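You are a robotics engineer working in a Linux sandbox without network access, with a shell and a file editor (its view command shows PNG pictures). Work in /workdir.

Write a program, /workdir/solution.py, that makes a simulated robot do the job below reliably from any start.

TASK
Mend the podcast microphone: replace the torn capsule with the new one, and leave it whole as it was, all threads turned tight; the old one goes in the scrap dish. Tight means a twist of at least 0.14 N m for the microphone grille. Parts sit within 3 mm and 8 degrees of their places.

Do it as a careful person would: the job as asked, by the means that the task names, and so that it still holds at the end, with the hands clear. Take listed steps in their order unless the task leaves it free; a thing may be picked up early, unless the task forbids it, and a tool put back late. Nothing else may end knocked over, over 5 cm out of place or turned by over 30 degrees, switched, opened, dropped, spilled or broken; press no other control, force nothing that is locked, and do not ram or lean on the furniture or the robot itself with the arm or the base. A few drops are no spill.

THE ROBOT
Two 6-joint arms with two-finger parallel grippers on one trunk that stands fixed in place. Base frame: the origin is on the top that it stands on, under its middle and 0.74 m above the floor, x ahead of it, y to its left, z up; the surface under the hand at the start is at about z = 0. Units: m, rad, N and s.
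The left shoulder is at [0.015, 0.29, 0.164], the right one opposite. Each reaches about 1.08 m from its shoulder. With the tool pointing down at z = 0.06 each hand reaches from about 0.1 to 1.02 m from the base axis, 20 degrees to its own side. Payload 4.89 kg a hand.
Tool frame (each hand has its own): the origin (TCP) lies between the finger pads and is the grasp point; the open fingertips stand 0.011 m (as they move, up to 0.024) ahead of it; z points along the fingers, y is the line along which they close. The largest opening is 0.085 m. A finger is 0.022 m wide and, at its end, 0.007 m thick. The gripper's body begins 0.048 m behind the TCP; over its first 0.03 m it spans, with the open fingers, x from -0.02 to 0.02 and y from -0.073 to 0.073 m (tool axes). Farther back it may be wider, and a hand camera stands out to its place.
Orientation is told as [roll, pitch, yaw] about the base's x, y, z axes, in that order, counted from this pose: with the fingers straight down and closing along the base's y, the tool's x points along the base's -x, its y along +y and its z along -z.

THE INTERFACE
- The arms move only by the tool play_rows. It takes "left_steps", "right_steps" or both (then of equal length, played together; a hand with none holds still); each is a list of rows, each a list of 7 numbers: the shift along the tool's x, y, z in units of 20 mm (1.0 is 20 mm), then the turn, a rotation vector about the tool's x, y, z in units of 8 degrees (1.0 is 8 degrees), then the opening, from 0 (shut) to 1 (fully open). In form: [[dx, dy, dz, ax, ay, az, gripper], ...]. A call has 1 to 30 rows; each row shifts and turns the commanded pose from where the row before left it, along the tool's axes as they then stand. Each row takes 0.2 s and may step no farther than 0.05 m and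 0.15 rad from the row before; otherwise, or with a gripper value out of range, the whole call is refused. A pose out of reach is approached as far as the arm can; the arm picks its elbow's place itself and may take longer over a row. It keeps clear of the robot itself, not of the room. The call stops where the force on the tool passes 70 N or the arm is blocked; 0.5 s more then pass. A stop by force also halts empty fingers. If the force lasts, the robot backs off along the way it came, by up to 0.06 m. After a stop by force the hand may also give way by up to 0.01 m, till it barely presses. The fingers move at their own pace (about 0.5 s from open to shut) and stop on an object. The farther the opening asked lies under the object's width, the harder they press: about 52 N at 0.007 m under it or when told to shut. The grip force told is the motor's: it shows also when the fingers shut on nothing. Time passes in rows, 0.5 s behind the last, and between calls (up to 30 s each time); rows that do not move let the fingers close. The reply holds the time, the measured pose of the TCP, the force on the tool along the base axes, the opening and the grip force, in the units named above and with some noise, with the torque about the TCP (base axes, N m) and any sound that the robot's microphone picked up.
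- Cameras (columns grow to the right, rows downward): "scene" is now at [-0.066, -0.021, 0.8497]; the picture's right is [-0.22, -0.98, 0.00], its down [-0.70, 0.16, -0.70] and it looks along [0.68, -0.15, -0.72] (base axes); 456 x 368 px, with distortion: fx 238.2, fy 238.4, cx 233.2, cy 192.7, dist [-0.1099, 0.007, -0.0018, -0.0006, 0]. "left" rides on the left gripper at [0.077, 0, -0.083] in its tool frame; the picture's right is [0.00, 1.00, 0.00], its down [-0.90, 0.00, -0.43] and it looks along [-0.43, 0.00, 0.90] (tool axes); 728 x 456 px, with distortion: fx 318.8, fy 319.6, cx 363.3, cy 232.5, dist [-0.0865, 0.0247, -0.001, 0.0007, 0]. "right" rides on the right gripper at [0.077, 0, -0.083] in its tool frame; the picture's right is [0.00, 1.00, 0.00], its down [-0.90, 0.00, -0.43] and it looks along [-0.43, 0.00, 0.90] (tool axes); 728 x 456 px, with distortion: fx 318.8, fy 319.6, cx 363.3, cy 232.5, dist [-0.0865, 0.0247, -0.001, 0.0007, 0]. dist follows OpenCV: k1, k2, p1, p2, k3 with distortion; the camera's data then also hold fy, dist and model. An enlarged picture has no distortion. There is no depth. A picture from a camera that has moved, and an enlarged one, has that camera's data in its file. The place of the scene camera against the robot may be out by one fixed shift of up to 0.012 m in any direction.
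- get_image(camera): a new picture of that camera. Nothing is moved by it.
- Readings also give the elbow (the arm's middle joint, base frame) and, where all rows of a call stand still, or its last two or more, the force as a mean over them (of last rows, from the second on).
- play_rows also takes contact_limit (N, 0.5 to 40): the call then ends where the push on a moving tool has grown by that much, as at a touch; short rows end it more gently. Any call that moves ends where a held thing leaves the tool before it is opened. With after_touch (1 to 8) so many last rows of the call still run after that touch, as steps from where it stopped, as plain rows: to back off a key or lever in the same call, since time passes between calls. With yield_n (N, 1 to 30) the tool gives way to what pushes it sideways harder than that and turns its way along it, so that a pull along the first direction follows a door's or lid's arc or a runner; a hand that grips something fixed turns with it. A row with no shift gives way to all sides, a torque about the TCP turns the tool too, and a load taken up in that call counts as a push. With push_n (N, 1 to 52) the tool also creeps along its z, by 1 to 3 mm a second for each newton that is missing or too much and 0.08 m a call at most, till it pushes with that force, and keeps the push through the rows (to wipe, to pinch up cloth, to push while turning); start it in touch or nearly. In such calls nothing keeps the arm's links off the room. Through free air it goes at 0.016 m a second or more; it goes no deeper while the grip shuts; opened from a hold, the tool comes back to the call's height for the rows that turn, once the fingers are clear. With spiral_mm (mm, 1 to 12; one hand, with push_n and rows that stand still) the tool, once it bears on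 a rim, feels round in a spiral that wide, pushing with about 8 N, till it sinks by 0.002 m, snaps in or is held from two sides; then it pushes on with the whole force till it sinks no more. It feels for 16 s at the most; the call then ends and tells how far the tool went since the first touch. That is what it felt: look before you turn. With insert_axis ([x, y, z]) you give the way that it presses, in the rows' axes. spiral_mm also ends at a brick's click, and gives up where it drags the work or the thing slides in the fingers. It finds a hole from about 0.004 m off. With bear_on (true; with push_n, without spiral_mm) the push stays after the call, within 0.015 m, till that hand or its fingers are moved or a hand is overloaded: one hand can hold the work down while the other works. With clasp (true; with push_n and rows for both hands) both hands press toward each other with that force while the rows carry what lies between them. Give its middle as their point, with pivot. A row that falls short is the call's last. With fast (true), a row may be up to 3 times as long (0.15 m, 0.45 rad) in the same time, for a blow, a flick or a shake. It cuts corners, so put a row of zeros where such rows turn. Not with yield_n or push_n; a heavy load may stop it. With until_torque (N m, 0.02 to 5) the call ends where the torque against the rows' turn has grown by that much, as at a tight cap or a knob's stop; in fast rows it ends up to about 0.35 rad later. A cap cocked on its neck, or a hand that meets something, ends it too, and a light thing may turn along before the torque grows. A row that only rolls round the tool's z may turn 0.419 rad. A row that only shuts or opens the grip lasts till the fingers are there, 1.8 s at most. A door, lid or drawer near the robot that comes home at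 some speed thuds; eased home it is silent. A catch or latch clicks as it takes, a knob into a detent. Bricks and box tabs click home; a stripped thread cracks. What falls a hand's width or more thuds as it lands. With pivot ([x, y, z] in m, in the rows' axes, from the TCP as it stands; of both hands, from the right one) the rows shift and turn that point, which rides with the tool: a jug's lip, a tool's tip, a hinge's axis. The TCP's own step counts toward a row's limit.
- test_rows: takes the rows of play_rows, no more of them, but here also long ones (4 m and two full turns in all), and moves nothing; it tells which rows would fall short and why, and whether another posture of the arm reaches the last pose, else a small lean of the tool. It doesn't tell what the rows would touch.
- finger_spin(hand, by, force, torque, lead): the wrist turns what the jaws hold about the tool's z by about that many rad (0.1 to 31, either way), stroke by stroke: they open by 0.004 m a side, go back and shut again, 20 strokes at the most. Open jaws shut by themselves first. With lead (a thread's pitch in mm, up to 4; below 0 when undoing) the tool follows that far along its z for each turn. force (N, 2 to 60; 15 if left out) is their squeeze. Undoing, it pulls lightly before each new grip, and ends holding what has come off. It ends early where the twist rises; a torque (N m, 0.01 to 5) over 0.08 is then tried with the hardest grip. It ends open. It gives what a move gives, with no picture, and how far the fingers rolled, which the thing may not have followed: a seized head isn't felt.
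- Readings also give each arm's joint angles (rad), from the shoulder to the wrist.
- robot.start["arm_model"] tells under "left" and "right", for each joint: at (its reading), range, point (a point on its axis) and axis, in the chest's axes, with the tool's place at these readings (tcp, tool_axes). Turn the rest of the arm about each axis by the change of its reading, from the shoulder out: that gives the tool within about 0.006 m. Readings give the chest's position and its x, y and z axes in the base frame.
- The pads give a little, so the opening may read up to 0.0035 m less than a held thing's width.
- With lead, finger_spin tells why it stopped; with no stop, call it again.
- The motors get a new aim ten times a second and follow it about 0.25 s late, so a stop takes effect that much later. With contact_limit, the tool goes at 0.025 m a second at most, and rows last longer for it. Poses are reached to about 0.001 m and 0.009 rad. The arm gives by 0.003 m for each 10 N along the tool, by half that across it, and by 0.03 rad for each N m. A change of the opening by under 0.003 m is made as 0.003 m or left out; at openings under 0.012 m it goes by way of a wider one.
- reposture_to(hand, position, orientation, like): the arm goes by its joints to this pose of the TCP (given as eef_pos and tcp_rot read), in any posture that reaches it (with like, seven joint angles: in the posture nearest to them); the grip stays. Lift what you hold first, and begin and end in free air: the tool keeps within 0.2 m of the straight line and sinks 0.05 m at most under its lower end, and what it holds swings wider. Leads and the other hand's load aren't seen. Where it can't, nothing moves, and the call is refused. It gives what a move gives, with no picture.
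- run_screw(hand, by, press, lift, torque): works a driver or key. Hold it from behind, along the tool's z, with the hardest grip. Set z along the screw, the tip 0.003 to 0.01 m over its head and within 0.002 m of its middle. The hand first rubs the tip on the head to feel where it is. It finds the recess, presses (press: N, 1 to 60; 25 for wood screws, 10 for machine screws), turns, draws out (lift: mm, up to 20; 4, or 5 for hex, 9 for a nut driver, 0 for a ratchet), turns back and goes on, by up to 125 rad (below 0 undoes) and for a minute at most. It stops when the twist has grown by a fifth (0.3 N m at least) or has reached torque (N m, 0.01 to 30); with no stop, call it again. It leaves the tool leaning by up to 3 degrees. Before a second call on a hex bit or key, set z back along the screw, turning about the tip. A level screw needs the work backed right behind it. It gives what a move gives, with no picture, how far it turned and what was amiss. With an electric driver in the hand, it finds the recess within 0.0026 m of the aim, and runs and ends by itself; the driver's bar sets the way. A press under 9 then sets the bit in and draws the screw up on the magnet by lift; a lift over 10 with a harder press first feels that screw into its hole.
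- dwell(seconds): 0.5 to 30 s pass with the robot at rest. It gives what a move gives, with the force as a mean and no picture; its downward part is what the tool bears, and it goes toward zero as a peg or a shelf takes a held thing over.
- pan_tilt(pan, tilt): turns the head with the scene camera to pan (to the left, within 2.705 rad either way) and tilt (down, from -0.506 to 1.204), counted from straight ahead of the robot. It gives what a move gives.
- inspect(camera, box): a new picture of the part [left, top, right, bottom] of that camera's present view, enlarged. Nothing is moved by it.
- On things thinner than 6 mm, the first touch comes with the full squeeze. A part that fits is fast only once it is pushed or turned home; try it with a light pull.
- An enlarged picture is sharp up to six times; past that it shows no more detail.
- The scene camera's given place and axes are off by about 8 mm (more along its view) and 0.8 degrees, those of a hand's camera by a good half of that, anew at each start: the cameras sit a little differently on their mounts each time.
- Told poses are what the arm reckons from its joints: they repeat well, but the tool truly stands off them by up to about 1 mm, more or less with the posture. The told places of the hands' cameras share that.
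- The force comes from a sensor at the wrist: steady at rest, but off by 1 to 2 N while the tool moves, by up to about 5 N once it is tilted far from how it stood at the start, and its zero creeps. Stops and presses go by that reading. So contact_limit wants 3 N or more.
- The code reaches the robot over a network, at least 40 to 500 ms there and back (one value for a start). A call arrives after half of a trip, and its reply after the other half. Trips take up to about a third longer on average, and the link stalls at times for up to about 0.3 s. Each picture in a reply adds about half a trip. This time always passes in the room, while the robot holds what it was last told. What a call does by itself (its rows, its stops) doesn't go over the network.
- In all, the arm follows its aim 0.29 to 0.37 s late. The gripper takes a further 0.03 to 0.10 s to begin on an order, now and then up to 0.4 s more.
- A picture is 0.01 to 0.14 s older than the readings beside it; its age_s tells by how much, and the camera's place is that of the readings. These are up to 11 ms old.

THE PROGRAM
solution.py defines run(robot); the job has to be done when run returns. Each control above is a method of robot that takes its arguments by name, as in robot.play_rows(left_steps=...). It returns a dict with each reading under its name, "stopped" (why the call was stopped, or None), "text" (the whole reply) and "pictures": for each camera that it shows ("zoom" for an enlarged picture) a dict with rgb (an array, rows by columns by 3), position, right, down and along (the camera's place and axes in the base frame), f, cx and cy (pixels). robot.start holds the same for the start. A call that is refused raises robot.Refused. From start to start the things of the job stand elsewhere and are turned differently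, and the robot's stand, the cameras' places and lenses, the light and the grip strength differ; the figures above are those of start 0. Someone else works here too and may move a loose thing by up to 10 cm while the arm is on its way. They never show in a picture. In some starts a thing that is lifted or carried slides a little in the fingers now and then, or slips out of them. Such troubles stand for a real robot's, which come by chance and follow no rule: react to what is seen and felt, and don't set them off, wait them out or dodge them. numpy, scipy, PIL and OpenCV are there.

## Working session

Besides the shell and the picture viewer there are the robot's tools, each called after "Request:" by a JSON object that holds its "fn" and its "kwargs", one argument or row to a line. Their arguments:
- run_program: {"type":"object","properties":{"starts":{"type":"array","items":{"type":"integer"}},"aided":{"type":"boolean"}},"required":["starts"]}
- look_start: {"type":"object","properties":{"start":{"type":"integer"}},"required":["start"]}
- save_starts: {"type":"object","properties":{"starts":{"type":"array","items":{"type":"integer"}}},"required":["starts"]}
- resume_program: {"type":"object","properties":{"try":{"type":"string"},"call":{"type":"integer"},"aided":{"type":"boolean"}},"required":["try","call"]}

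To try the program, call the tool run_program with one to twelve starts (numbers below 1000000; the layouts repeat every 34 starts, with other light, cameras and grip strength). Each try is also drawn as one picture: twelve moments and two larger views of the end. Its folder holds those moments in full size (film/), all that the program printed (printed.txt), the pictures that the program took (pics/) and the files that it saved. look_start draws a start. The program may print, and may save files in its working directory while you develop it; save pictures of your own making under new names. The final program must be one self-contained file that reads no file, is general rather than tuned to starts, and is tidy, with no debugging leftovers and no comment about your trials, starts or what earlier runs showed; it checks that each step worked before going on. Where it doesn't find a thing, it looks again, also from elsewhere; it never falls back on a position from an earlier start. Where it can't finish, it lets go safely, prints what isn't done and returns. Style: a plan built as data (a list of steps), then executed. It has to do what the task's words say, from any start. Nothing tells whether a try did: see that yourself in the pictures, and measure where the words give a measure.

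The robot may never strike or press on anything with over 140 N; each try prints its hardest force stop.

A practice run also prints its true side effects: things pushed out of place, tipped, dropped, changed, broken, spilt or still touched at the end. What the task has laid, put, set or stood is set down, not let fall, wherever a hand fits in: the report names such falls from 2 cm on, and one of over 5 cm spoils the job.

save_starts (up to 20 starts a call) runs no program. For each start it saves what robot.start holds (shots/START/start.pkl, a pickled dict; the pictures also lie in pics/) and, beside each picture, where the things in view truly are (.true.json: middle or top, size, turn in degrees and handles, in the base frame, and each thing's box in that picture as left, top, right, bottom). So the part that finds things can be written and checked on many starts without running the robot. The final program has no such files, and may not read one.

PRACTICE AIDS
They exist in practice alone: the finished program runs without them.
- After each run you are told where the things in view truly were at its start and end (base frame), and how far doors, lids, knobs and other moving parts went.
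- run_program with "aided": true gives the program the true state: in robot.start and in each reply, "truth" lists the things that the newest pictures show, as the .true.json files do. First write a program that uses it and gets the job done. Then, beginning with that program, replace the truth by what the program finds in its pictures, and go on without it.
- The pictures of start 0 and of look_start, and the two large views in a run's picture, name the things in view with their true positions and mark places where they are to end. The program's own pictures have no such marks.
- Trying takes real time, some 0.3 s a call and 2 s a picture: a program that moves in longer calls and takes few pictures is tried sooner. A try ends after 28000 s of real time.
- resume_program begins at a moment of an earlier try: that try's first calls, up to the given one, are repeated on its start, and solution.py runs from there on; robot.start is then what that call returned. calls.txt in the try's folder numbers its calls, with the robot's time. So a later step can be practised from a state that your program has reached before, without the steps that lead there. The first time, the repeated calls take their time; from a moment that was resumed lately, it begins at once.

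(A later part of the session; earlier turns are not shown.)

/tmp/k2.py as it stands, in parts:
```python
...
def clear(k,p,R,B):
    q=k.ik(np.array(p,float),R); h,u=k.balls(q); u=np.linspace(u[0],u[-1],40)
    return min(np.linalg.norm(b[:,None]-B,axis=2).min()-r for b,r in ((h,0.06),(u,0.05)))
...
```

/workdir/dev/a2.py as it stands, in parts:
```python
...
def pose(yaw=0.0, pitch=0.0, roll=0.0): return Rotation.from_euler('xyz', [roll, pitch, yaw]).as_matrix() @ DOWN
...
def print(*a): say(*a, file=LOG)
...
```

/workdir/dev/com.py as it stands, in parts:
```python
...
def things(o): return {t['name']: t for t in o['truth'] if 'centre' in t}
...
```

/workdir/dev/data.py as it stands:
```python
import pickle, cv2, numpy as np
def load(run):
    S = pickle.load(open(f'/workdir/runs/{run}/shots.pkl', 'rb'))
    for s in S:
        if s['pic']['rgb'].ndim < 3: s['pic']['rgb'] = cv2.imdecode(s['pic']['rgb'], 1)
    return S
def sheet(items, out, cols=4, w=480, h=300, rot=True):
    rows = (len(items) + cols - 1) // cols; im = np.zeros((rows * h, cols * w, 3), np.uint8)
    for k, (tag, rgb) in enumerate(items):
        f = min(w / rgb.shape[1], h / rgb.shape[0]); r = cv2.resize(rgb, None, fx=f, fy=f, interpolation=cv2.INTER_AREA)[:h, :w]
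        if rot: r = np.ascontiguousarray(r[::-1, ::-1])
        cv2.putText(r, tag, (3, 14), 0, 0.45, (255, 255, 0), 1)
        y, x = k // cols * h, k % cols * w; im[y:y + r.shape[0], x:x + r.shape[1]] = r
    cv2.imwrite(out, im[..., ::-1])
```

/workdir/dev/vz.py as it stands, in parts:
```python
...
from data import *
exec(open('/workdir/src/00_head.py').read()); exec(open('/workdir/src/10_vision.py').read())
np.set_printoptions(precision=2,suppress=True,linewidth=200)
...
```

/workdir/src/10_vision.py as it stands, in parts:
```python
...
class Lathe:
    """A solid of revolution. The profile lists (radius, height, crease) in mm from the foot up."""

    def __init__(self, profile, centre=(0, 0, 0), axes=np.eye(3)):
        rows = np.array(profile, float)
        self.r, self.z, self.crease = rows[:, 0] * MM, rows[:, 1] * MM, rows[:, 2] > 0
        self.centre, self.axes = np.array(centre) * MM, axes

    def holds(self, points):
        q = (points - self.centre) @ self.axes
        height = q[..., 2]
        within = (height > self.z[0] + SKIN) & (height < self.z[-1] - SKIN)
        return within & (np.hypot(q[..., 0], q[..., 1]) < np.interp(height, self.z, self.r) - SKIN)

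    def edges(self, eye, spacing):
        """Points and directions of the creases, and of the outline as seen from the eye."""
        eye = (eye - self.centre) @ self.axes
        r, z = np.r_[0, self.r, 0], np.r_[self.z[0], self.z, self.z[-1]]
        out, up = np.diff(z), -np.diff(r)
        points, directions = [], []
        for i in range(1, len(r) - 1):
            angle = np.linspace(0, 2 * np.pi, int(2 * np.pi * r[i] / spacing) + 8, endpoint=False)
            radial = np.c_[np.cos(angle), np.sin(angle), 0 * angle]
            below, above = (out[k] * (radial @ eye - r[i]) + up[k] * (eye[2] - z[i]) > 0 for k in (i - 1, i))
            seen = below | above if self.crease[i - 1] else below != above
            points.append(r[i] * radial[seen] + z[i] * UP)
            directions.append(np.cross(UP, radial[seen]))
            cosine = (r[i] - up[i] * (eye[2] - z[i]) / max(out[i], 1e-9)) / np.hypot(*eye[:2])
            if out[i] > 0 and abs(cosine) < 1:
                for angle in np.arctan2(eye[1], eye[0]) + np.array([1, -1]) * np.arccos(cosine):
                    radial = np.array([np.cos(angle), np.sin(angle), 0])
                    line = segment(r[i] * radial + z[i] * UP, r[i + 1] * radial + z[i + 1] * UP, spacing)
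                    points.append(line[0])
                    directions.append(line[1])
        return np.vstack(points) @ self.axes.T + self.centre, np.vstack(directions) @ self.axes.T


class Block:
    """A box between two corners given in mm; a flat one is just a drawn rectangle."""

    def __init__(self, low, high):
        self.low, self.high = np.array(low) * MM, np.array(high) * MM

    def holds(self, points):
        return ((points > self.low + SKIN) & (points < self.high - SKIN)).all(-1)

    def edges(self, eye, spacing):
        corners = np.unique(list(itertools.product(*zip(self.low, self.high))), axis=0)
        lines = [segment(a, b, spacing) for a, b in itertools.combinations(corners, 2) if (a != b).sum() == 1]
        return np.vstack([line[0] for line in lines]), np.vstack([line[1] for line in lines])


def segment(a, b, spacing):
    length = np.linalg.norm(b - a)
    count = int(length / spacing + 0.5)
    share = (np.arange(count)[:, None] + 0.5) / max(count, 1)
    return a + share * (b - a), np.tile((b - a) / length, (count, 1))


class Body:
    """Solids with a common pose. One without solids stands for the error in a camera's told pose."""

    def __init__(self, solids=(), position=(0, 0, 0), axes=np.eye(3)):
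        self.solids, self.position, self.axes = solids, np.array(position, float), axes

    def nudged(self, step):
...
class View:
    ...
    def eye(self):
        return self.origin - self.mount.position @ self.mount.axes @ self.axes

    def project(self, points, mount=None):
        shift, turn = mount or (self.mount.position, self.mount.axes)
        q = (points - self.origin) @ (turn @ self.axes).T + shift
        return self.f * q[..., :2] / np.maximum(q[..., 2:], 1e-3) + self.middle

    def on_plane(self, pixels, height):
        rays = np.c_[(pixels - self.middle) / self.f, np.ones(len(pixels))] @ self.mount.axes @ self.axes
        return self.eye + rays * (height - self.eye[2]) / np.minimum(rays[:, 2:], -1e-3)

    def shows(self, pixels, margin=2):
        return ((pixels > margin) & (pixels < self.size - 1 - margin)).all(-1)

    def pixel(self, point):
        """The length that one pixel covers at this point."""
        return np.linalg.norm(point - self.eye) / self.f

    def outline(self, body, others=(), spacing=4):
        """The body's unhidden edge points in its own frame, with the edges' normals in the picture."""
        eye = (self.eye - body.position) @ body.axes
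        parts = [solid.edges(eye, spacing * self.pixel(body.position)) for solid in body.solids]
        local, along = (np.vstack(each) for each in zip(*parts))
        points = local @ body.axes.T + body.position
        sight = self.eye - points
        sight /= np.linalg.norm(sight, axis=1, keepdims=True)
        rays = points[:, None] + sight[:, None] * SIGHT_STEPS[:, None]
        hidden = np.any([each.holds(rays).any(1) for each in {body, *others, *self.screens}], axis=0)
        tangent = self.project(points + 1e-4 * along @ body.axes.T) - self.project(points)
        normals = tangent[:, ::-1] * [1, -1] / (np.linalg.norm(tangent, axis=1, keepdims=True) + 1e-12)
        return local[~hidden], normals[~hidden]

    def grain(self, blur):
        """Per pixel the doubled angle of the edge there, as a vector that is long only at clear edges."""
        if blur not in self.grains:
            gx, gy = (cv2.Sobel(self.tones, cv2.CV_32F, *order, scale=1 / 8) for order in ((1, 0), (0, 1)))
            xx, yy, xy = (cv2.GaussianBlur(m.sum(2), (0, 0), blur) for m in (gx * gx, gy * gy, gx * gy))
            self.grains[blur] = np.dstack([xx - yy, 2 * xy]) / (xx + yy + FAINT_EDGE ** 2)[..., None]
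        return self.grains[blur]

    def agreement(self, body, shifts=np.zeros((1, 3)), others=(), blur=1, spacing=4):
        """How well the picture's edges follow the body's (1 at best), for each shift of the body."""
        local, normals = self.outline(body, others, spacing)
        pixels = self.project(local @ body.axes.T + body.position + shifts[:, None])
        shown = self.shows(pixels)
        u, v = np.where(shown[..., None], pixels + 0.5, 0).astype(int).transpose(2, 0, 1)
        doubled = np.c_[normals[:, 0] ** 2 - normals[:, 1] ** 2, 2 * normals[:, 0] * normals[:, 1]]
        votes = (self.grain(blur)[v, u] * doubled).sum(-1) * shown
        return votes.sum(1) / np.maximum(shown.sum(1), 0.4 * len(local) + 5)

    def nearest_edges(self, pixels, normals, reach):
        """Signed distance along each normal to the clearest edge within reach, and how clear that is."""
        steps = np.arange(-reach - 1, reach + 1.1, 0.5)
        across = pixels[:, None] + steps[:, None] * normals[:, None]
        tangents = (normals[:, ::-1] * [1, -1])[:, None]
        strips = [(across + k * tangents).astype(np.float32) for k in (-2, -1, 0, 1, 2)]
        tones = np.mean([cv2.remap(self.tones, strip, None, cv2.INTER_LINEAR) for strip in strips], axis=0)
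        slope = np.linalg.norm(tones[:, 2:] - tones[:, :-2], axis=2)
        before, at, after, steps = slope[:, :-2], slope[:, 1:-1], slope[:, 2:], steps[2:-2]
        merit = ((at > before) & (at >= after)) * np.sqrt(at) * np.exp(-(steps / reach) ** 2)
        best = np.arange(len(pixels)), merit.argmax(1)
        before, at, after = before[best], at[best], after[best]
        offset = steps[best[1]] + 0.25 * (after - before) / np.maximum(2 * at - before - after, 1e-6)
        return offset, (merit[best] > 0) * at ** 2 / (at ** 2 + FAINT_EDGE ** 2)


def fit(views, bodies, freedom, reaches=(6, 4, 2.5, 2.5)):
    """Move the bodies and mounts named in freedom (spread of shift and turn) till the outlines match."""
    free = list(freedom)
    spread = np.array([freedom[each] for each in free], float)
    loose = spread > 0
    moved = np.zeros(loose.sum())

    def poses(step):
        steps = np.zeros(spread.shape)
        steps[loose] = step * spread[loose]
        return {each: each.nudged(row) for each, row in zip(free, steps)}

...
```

View /tmp/s.png

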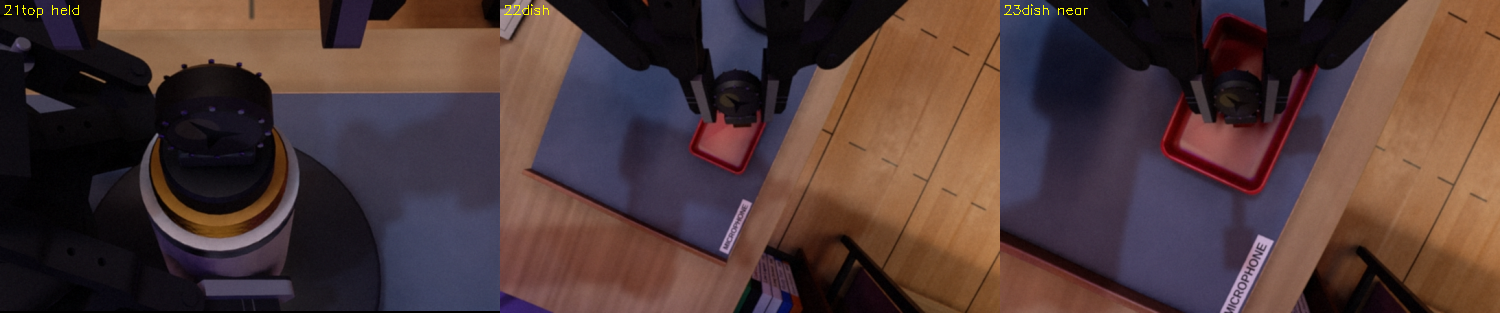

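```bash
cd /workdir; cat > src/00_head.py <<'EOF'
"""Mend the podcast microphone: strip it, swap its capsule and build it up again.

The right hand does the work. The left hand watches from the side and holds the
microphone down when something has to be pulled off it. Things are found by
matching their outlines to the edges in the pictures of the hand cameras.
Lengths are in m, except in the drawings of shapes, which are in mm.
"""
import itertools

import cv2
import numpy as np
from scipy.spatial.transform import Rotation

MM, DEG = 1e-3, np.pi / 180
AHEAD, LEFT, UP = np.eye(3)
FLAT = AHEAD + LEFT

SKIN = 0.3 * MM                                  # depth from which a solid hides what lies in it
SIGHT_STEPS = np.geomspace(1, 160, 36) * MM      # where a line of sight is tested for obstacles
FAINT_EDGE = 0.015                               # slope of the log brightness that counts as half an edge
PIXEL_DOUBT = 3.0                                # spread of one edge point's position
NEAR, FAR = (10, 6, 4, 2.5, 2.5), (24, 16, 10, 6, 4, 2.5, 2.5)   # reach of the edge search, round by round


class Setback(Exception):
    """A step went wrong; it may be tried again."""


def spin(vector):
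    return Rotation.from_rotvec(vector).as_matrix()


def pointing(yaw=0.0, lean=0.0):
    """Tool axes with the fingers down, turned by yaw and leant so that they point toward that side."""
    return spin(yaw * UP) @ spin(-lean * LEFT) @ np.diag([-1.0, 1.0, -1.0])


def heading(axes):
    """The yaw of a frame whose y axis is about level."""
    return np.arctan2(-axes[0, 1], axes[1, 1])


def wrapped(angle, period=2 * np.pi):
    return (angle + period / 2) % period - period / 2


def apart(a, b):
    """Distance in the level."""
    return np.linalg.norm((a - b)[..., :2], axis=-1)


def grid(spans, step):
    """Middles of the cells, at most a step wide, that fill a box of these half widths."""
    counts = np.maximum(np.ceil(2 * np.asarray(spans) / step), 1).astype(int)
    cells = np.indices(counts).reshape(3, -1).T
    return ((cells + 0.5) / counts * 2 - 1) * spans, spans / counts


EOF
python - <<'EOF'
s=open('/workdir/src/10_vision.py').read()
s=s.replace('''    def __init__(self, profile, centre=(0, 0, 0), axes=np.eye(3)):
        rows = np.array(profile, float)
        self.r, self.z, self.crease = rows[:, 0] * MM, rows[:, 1] * MM, rows[:, 2] > 0
        self.centre, self.axes = np.array(centre) * MM, axes

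    def holds(self, points):
        q = (points - self.centre) @ self.axes
        height = q[..., 2]
        within = (height > self.z[0] + SKIN) & (height < self.z[-1] - SKIN)
        return within & (np.hypot(q[..., 0], q[..., 1]) < np.interp(height, self.z, self.r) - SKIN)
''','''    def __init__(self, *profile):
        rows = np.array(profile, float)
        self.r, self.z, self.crease = rows[:, 0] * MM, rows[:, 1] * MM, rows[:, 2] > 0

    def holds(self, points):
        height = points[..., 2]
        within = (height > self.z[0] + SKIN) & (height < self.z[-1] - SKIN)
        return within & (apart(points, 0) < np.interp(height, self.z, self.r) - SKIN)
''')
s=s.replace("        eye = (eye - self.centre) @ self.axes\n        r, z =","        r, z =")
s=s.replace("return np.vstack(points) @ self.axes.T + self.centre, np.vstack(directions) @ self.axes.T","return np.vstack(points), np.vstack(directions)")
s=s.replace("The profile lists (radius, height, crease) in mm from the foot up.","The profile lists (radius, height, whether a line shows there) from the foot up.")
s=s.replace("A box between two corners given in mm; a flat one is just a drawn rectangle.","A box between two corners; a flat one is just a drawn rectangle.")
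s=s.replace('''def segment(a, b''','''class Raised:
    """A solid that stands at some height in its body, and may be turned there."""

    def __init__(self, solid, height, axes=np.eye(3)):
        self.solid, self.shift, self.axes = solid, height * UP, axes

    def holds(self, points):
        return self.solid.holds((points - self.shift) @ self.axes)

    def edges(self, eye, spacing):
        points, directions = self.solid.edges((eye - self.shift) @ self.axes, spacing)
        return points @ self.axes.T + self.shift, directions @ self.axes.T


def segment(a, b''')
s=s.replace('''    def __init__(self, solids=(), position=(0, 0, 0), axes=np.eye(3)):
        self.solids, self.position, self.axes = solids, np.array(position, float), axes
''','''    def __init__(self, solids=(), position=(0, 0, 0), axes=np.eye(3), radius=0.0, height=0.0):
        self.solids, self.position, self.axes = list(solids), np.array(position, float), axes
        self.radius, self.height = radius, height

    @property
    def middle(self):
        return self.position + self.height / 2 * self.axes[:, 2]

    @property
    def tilt(self):
        return np.arccos(min(self.axes[2, 2], 1.0))
''')
s=s.replace("spacing * self.pixel(body.position)","spacing * self.pixel(body.middle)")
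a=s.index("    def agreement("); b=s.index("    def nearest_edges(")
s=s[:a]+'''    def agreement(self, body, others=(), shifts=np.zeros((1, 3)), blur=1, spacing=4):
        """How well the picture's edges follow the body's (1 at best), for each shift of the body."""
        local, normals = self.outline(body, others, spacing)
        pixels = self.project(local @ body.axes.T + body.position + shifts[:, None])
        shown = self.shows(pixels)
        u, v = np.where(shown[..., None], pixels + 0.5, 0).astype(int).transpose(2, 0, 1)
        doubled = np.c_[normals[:, 0] ** 2 - normals[:, 1] ** 2, 2 * normals[:, 0] * normals[:, 1]]
        votes = (self.grain(blur)[v, u] * doubled).sum(-1) * shown
        return votes.sum(1) / (np.maximum(shown.sum(1), 0.4 * len(local)) + 40 / spacing)

    def search(self, body, spans, turns=(0 * UP,), others=(), keep_off=()):
        """Shift the body within the spans, and turn it by one of the turns, to where it agrees best."""
        origin, axes = body.position, body.axes
        best = -1.0, origin, axes
        tiles, half_tile = grid(spans, 90 * self.pixel(body.middle))
        for tile, turn in itertools.product(tiles, turns):
            body.position, body.axes = origin + tile, spin(turn) @ axes
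            if not self.shows(self.project(body.middle), -200):
                continue
            shifts = grid(half_tile, 2.5 * self.pixel(body.middle))[0]
            scores = self.agreement(body, others, shifts, blur=2, spacing=6)
            for other in keep_off:
                scores[apart(body.middle + shifts, other.middle) < other.radius + body.radius / 2] = -1
            if scores.max() > best[0]:
                best = scores.max(), body.position + shifts[scores.argmax()], body.axes
        score, body.position, body.axes = best
        return score

    def colours(self, points):
        """Log red, green and blue at these points; not a number where they are out of the picture."""
        pixels = self.project(points)
        shown = self.shows(pixels)[..., None]
        u, v = np.moveaxis(np.where(shown, pixels + 0.5, 0).astype(int), -1, 0)
        return np.moveaxis(np.where(shown, self.tones[v, u], np.nan), -1, 0)

'''+s[b:]
a=s.index("    def on_plane("); b=s.index("    def shows(")
s=s[:a]+s[b:]
s=s.replace("reaches=(6, 4, 2.5, 2.5)","reaches=NEAR")
open('/workdir/src/10_vision.py','w').write(s)
EOF
cat > src/20_things.py <<'EOF'


# ---------------------------------------------------------------- the things of the job

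MAT = 0.010            # height of the mat that everything stands on
HOLDER = 0.023         # height of the new capsule's foot in its holder
DISH_FLOOR = 0.014

MIC_SHAPE = [
    Lathe((65, 0, 1), (65, 9.1, 1), (64, 11.5, 0), (11, 11.6, 0), (10.6, 23.8, 0), (16.3, 29.2, 1), (23.7, 42.6, 1),
          (23.7, 103, 1), (23.7, 109.8, 1), (20, 110, 1), (20, 118, 1), (16, 118.2, 1), (16, 127, 0), (14.8, 128, 0)),
    Block((-2.7, -6.2, 128), (2.7, 6.2, 128)),
]
CAPSULE_SHAPE = [
    Raised(Lathe((12.3, -6, 1), (14.3, -4, 0), (14.3, 4, 0), (12.3, 6, 1)), 28.5 * MM, spin(90 * DEG * LEFT)),
    Block((-6, -9.8, 9), (6, 9.8, 15.3)),
    Block((-2.5, -5.8, 0.3), (2.5, 5.8, 9)),
]
SCREEN_SHAPE = [Lathe((18.9, 0, 1), (18.9, 4.7, 1), (18.9, 46.9, 0), (17, 50, 1))]
GRILLE_SHAPE = [Lathe((23.7, 0, 1), (23.7, 14.3, 1), (23.7, 60, 0), (21, 66, 1))]
FOAM_SHAPE = [Lathe((28.6, 0, 1), (30, 4, 0), (30, 52, 0), (29.4, 55.2, 0), (27.3, 59.4, 0), (22.3, 63.2, 0),
                    (18.4, 64, 0))]
DISH_SHAPE = [Block((-39.5, -54.5, 2), (39.5, 54.5, 22))]

# seat: of its foot over the microphone's; hold: of the grasped point over its foot;
# ahead: of that point before the TCP; opening and squeeze: of the fingers; lean: of the hand that fits it
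CAPSULE = dict(shape=CAPSULE_SHAPE, radius=0.0145, height=0.043, seat=0.119, hold=0.0285, ahead=0.011,
               opening=0.044, squeeze=0.0, keyed=True)
PARTS = {
    'torn capsule': CAPSULE,
    'new capsule': dict(CAPSULE, lean=30 * DEG),
    'pop screen': dict(shape=SCREEN_SHAPE, radius=0.019, height=0.050, seat=0.118, hold=0.038,
                       opening=0.054, squeeze=0.034),
    'grille': dict(shape=GRILLE_SHAPE, radius=0.024, height=0.066, seat=0.110, hold=0.044,
                   opening=0.062, squeeze=0.042),
    'foam': dict(shape=FOAM_SHAPE, radius=0.030, height=0.064, seat=0.122, hold=0.031,
                 opening=0.076, squeeze=0.0563),
}


class Part(Body):
    """Something that goes on the microphone, with the way to hold it."""

    def __init__(self, name, shape, radius, height, seat, hold, opening, squeeze, ahead=0.0, lean=0.0, keyed=False):
        super().__init__(shape, radius=radius, height=height)
        self.name, self.seat, self.hold, self.ahead = name, seat, hold, ahead
        self.opening, self.squeeze, self.lean, self.keyed = opening, squeeze, lean, keyed
        self.on_mat = False

    def grasp_point(self, axes):
        """Where the TCP of a tool with these axes has to be."""
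        return self.position + self.hold * self.axes[:, 2] - self.ahead * axes[:, 2]


class Microphone(Body):
    """The microphone with the parts that are known to sit on it."""

    def __init__(self, stack):
        super().__init__(position=(0.55, 0, MAT), radius=0.065)
        self.dress(stack)

    def dress(self, stack):
        self.stack = stack
        self.solids = MIC_SHAPE + [Raised(solid, part.seat) for part in stack for solid in part.solids]
        self.height = max([0.128] + [part.seat + part.height for part in stack])

    def strip(self, part):
        self.dress([each for each in self.stack if each is not part])

    def at(self, x=0.0, y=0.0, z=0.0):
        """The point so far ahead and to the left of the axis, at height z."""
        return self.position * FLAT + (x, y, z)
EOF
cat > src/30_arm.py <<'EOF'


# ---------------------------------------------------------------- moving

FULL_OPENING = 0.085
ROW_SHIFT, ROW_TURN = 0.020, 8 * DEG      # the units of a row
WRIST_RANGE = 2.9                         # how far the hand is rolled either way


class Arm:
    """One arm, moved by poses in the base frame, with its gripper and camera."""

    def __init__(self, robot, side, readings):
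        self.robot, self.side, self.readings = robot, side, readings
        self.aim = self.position, self.axes
        self.opening = min(self.width, FULL_OPENING)
        self.load = self.load_pose = None
        self.mount = Body()
        self.lens = robot.start['pictures'][side]
        self.lens_place = (self.lens['position'] - self.position) @ self.axes
        self.lens_axes = np.array([self.lens[name] for name in ('right', 'down', 'along')]) @ self.axes

    def read(self, name):
        return np.array(self.readings[f'{self.side}_{name}'])

    @property
    def position(self):
        return self.read('eef_pos')

    @property
    def axes(self):
        return Rotation.from_euler('xyz', self.read('tcp_rot')).as_matrix() @ pointing()

    @property
    def width(self):
        return float(self.read('gripper_width'))

    @property
    def pan(self):
        """The yaw of the hand when its wrist is in the middle of its range."""
        return self.read('joint angles')[0]

    @property
    def gripping(self):
        return self.read('gripper_force') > 0.4 and self.width > 0.008

    def weigh(self):
        """The upward force on the tool, after a call that ended at rest."""
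        return self.read('mean force' if f'{self.side}_mean force' in self.readings else 'contact_force')[2]

    def gripper(self):
        """Fingers and palm, as far as they hide things."""
        inner = self.width / 2 / MM - 1
        fingers = [Block((-12, y, -50), (12, y + 23, 22)) for y in (inner, -inner - 23)]
        return Body(fingers + [Block((-22, -75, -150), (22, 75, -40))], self.position, self.axes)

    def picture(self, point=None, radius=None):
        """An undistorted picture of a ball round the point, or of all that the camera sees."""
        size = np.array(self.lens['rgb'].shape[1::-1])
        box = [0, 0, *size]
        if point is not None:
            x, y, depth = self.lens_axes @ ((point - self.position) @ self.axes - self.lens_place)
            ray = np.array([x, y]) / max(depth, 0.03)
            middle = self.lens['f'] * ray / (1 - self.lens['dist'][0] * ray @ ray) + (self.lens['cx'], self.lens['cy'])
            half = size / 2 * min(2 * self.lens['f'] * radius / max(depth, 0.03) / size[1], 1)
            middle = np.clip(middle, half, size - half)
            box = [*(middle - half), *(middle + half)]
        return self.robot.inspect(camera=self.side, box=[int(edge) for edge in box])['pictures']['zoom']

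    def play(self, poses, rest=0, **options):
        """Run through the poses and rest for some rows. Returns why the arm stopped early, if it did."""
        rows = []
        for position, axes in [*poses] + [poses[-1] if poses else self.aim] * rest:
            shift = (position - self.aim[0]) @ self.aim[1] / ROW_SHIFT
            turn = Rotation.from_matrix(self.aim[1].T @ axes).as_rotvec() / ROW_TURN
            rows.append(np.r_[shift, turn, self.opening / FULL_OPENING].round(6).tolist())
            self.aim = position, axes
        for first in range(0, len(rows), 30):
            try:
                reply = self.robot.play_rows(**{f'{self.side}_steps': rows[first:first + 30]}, **options)
            except self.robot.Refused as refusal:
                self.aim = self.position, self.axes
                raise Setback(f'a move was refused: {refusal}') from refusal
            self.readings.clear()
            self.readings.update(reply)
            if self.load:
                self.load.position = self.position + self.axes @ self.load_pose[0]
                self.load.axes = self.axes @ self.load_pose[1]
            if reply['stopped']:
                self.aim = self.position, self.axes
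                return reply['stopped']
        return None

    def line(self, position, axes, step):
        """Poses on the straight way to this one, along which the wrist stays in its range."""
        start, start_axes = self.aim
        yaw, end_yaw = (self.pan + wrapped(heading(each) - self.pan) for each in (start_axes, axes))
        stance = spin(-yaw * UP) @ start_axes
        lean = Rotation.from_matrix(spin(-end_yaw * UP) @ axes @ stance.T).as_rotvec()
        rows = max(np.linalg.norm(position - start) / step, (abs(end_yaw - yaw) + np.linalg.norm(lean)) / 0.145, 1)
        return [(start + share * (position - start), spin((yaw + share * (end_yaw - yaw)) * UP) @ spin(share * lean) @ stance)
                for share in np.linspace(0, 1, int(np.ceil(rows - 1e-6)) + 1)[1:]]

    def move(self, position=None, axes=None, step=0.04, rest=0, **options):
        """Go straight to a pose. Returns why the arm stopped short of it, if it did."""
        position = self.aim[0] if position is None else position
        axes = self.aim[1] if axes is None else axes
        for _ in range(4):
            stop = self.play(self.line(position, axes, step), rest, **options)
            if self.load and not self.gripping:
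                raise Setback(f'the {self.load.name} has left the fingers')
            if not stop or 'left the tool' not in stop:
                break
        return stop

    def shift(self, height, **options):
        return self.move(self.aim[0] + height * UP, **options)

    def go(self, position=None, axes=None, **options):
        """Move through free air."""
        if self.move(position, axes, **options):
            raise Setback(f'the {self.side} hand met something on its way')

    def settle(self, position, axes=None, **options):
        """Go to a pose, come to rest and take out what the readings show to be missing."""
        axes = self.aim[1] if axes is None else axes
        self.go(position, axes, rest=1, **options)
        missing = np.linalg.norm(self.position - position)
        if missing > 0.02:
            raise Setback(f'the {self.side} hand cannot reach its place')
        if missing > 0.5 * MM or Rotation.from_matrix(self.axes @ axes.T).magnitude() > 0.006:
            self.aim = self.position, self.axes
            self.go(position, axes, rest=1)

    def grip(self, opening):
        self.opening = opening
        self.play([], rest=1)

    def take(self, part):
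        """From now on the part rides with the tool as it stands."""
        self.load = part
        self.load_pose = (part.position - self.position) @ self.axes, self.axes.T @ part.axes

    def pose_for(self, position, axes):
        """The tool's pose that gives its load this one."""
        tool = axes @ self.load_pose[1].T
        return position - tool @ self.load_pose[0], tool

    def release(self, opening):
        self.load = None
        self.grip(opening)
EOF
python - <<'EOF'
import sys; sys.path.insert(0,'/workdir/dev')
from data import *
import pickle
it=[]
for n in (0,7,14,24):
    s=pickle.load(open(f'/workdir/shots/{n}/start.pkl','rb'))
    it.append((str(n),s['pictures']['left']['rgb'])); print(s['right_joint angles'], s['pictures']['left']['dist'])
sheet(it,'/tmp/s.png',4,400,250)
EOF
grep -h -o "the held thing left.*" runs/01[89]*/log.txt | sort | uniq -c | head -3; grep -rh -o '"stopped.\{0,200\}' runs/019_start5/pics/*.json | head -2
```

```text
[0.061, 0.04, 0.0, 1.518, 1.557, 1.571, 0.061] [-0.0865  0.0247 -0.001   0.0007  0.    ]
[0.215, 0.054, 0.0, 1.391, 1.443, 1.571, 0.215] [-0.0865  0.0247 -0.001   0.0007  0.    ]
[-0.051, 0.059, 0.0, 1.388, 1.449, 1.571, -0.051] [-0.0865  0.0247 -0.001   0.0007  0.    ]
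[-0.068, -0.222, 0.0, 1.71, 1.492, 1.569, -0.068] [-0.0865  0.0247 -0.001   0.0007  0.    ]
     10 the held thing left the tool; the comma
```

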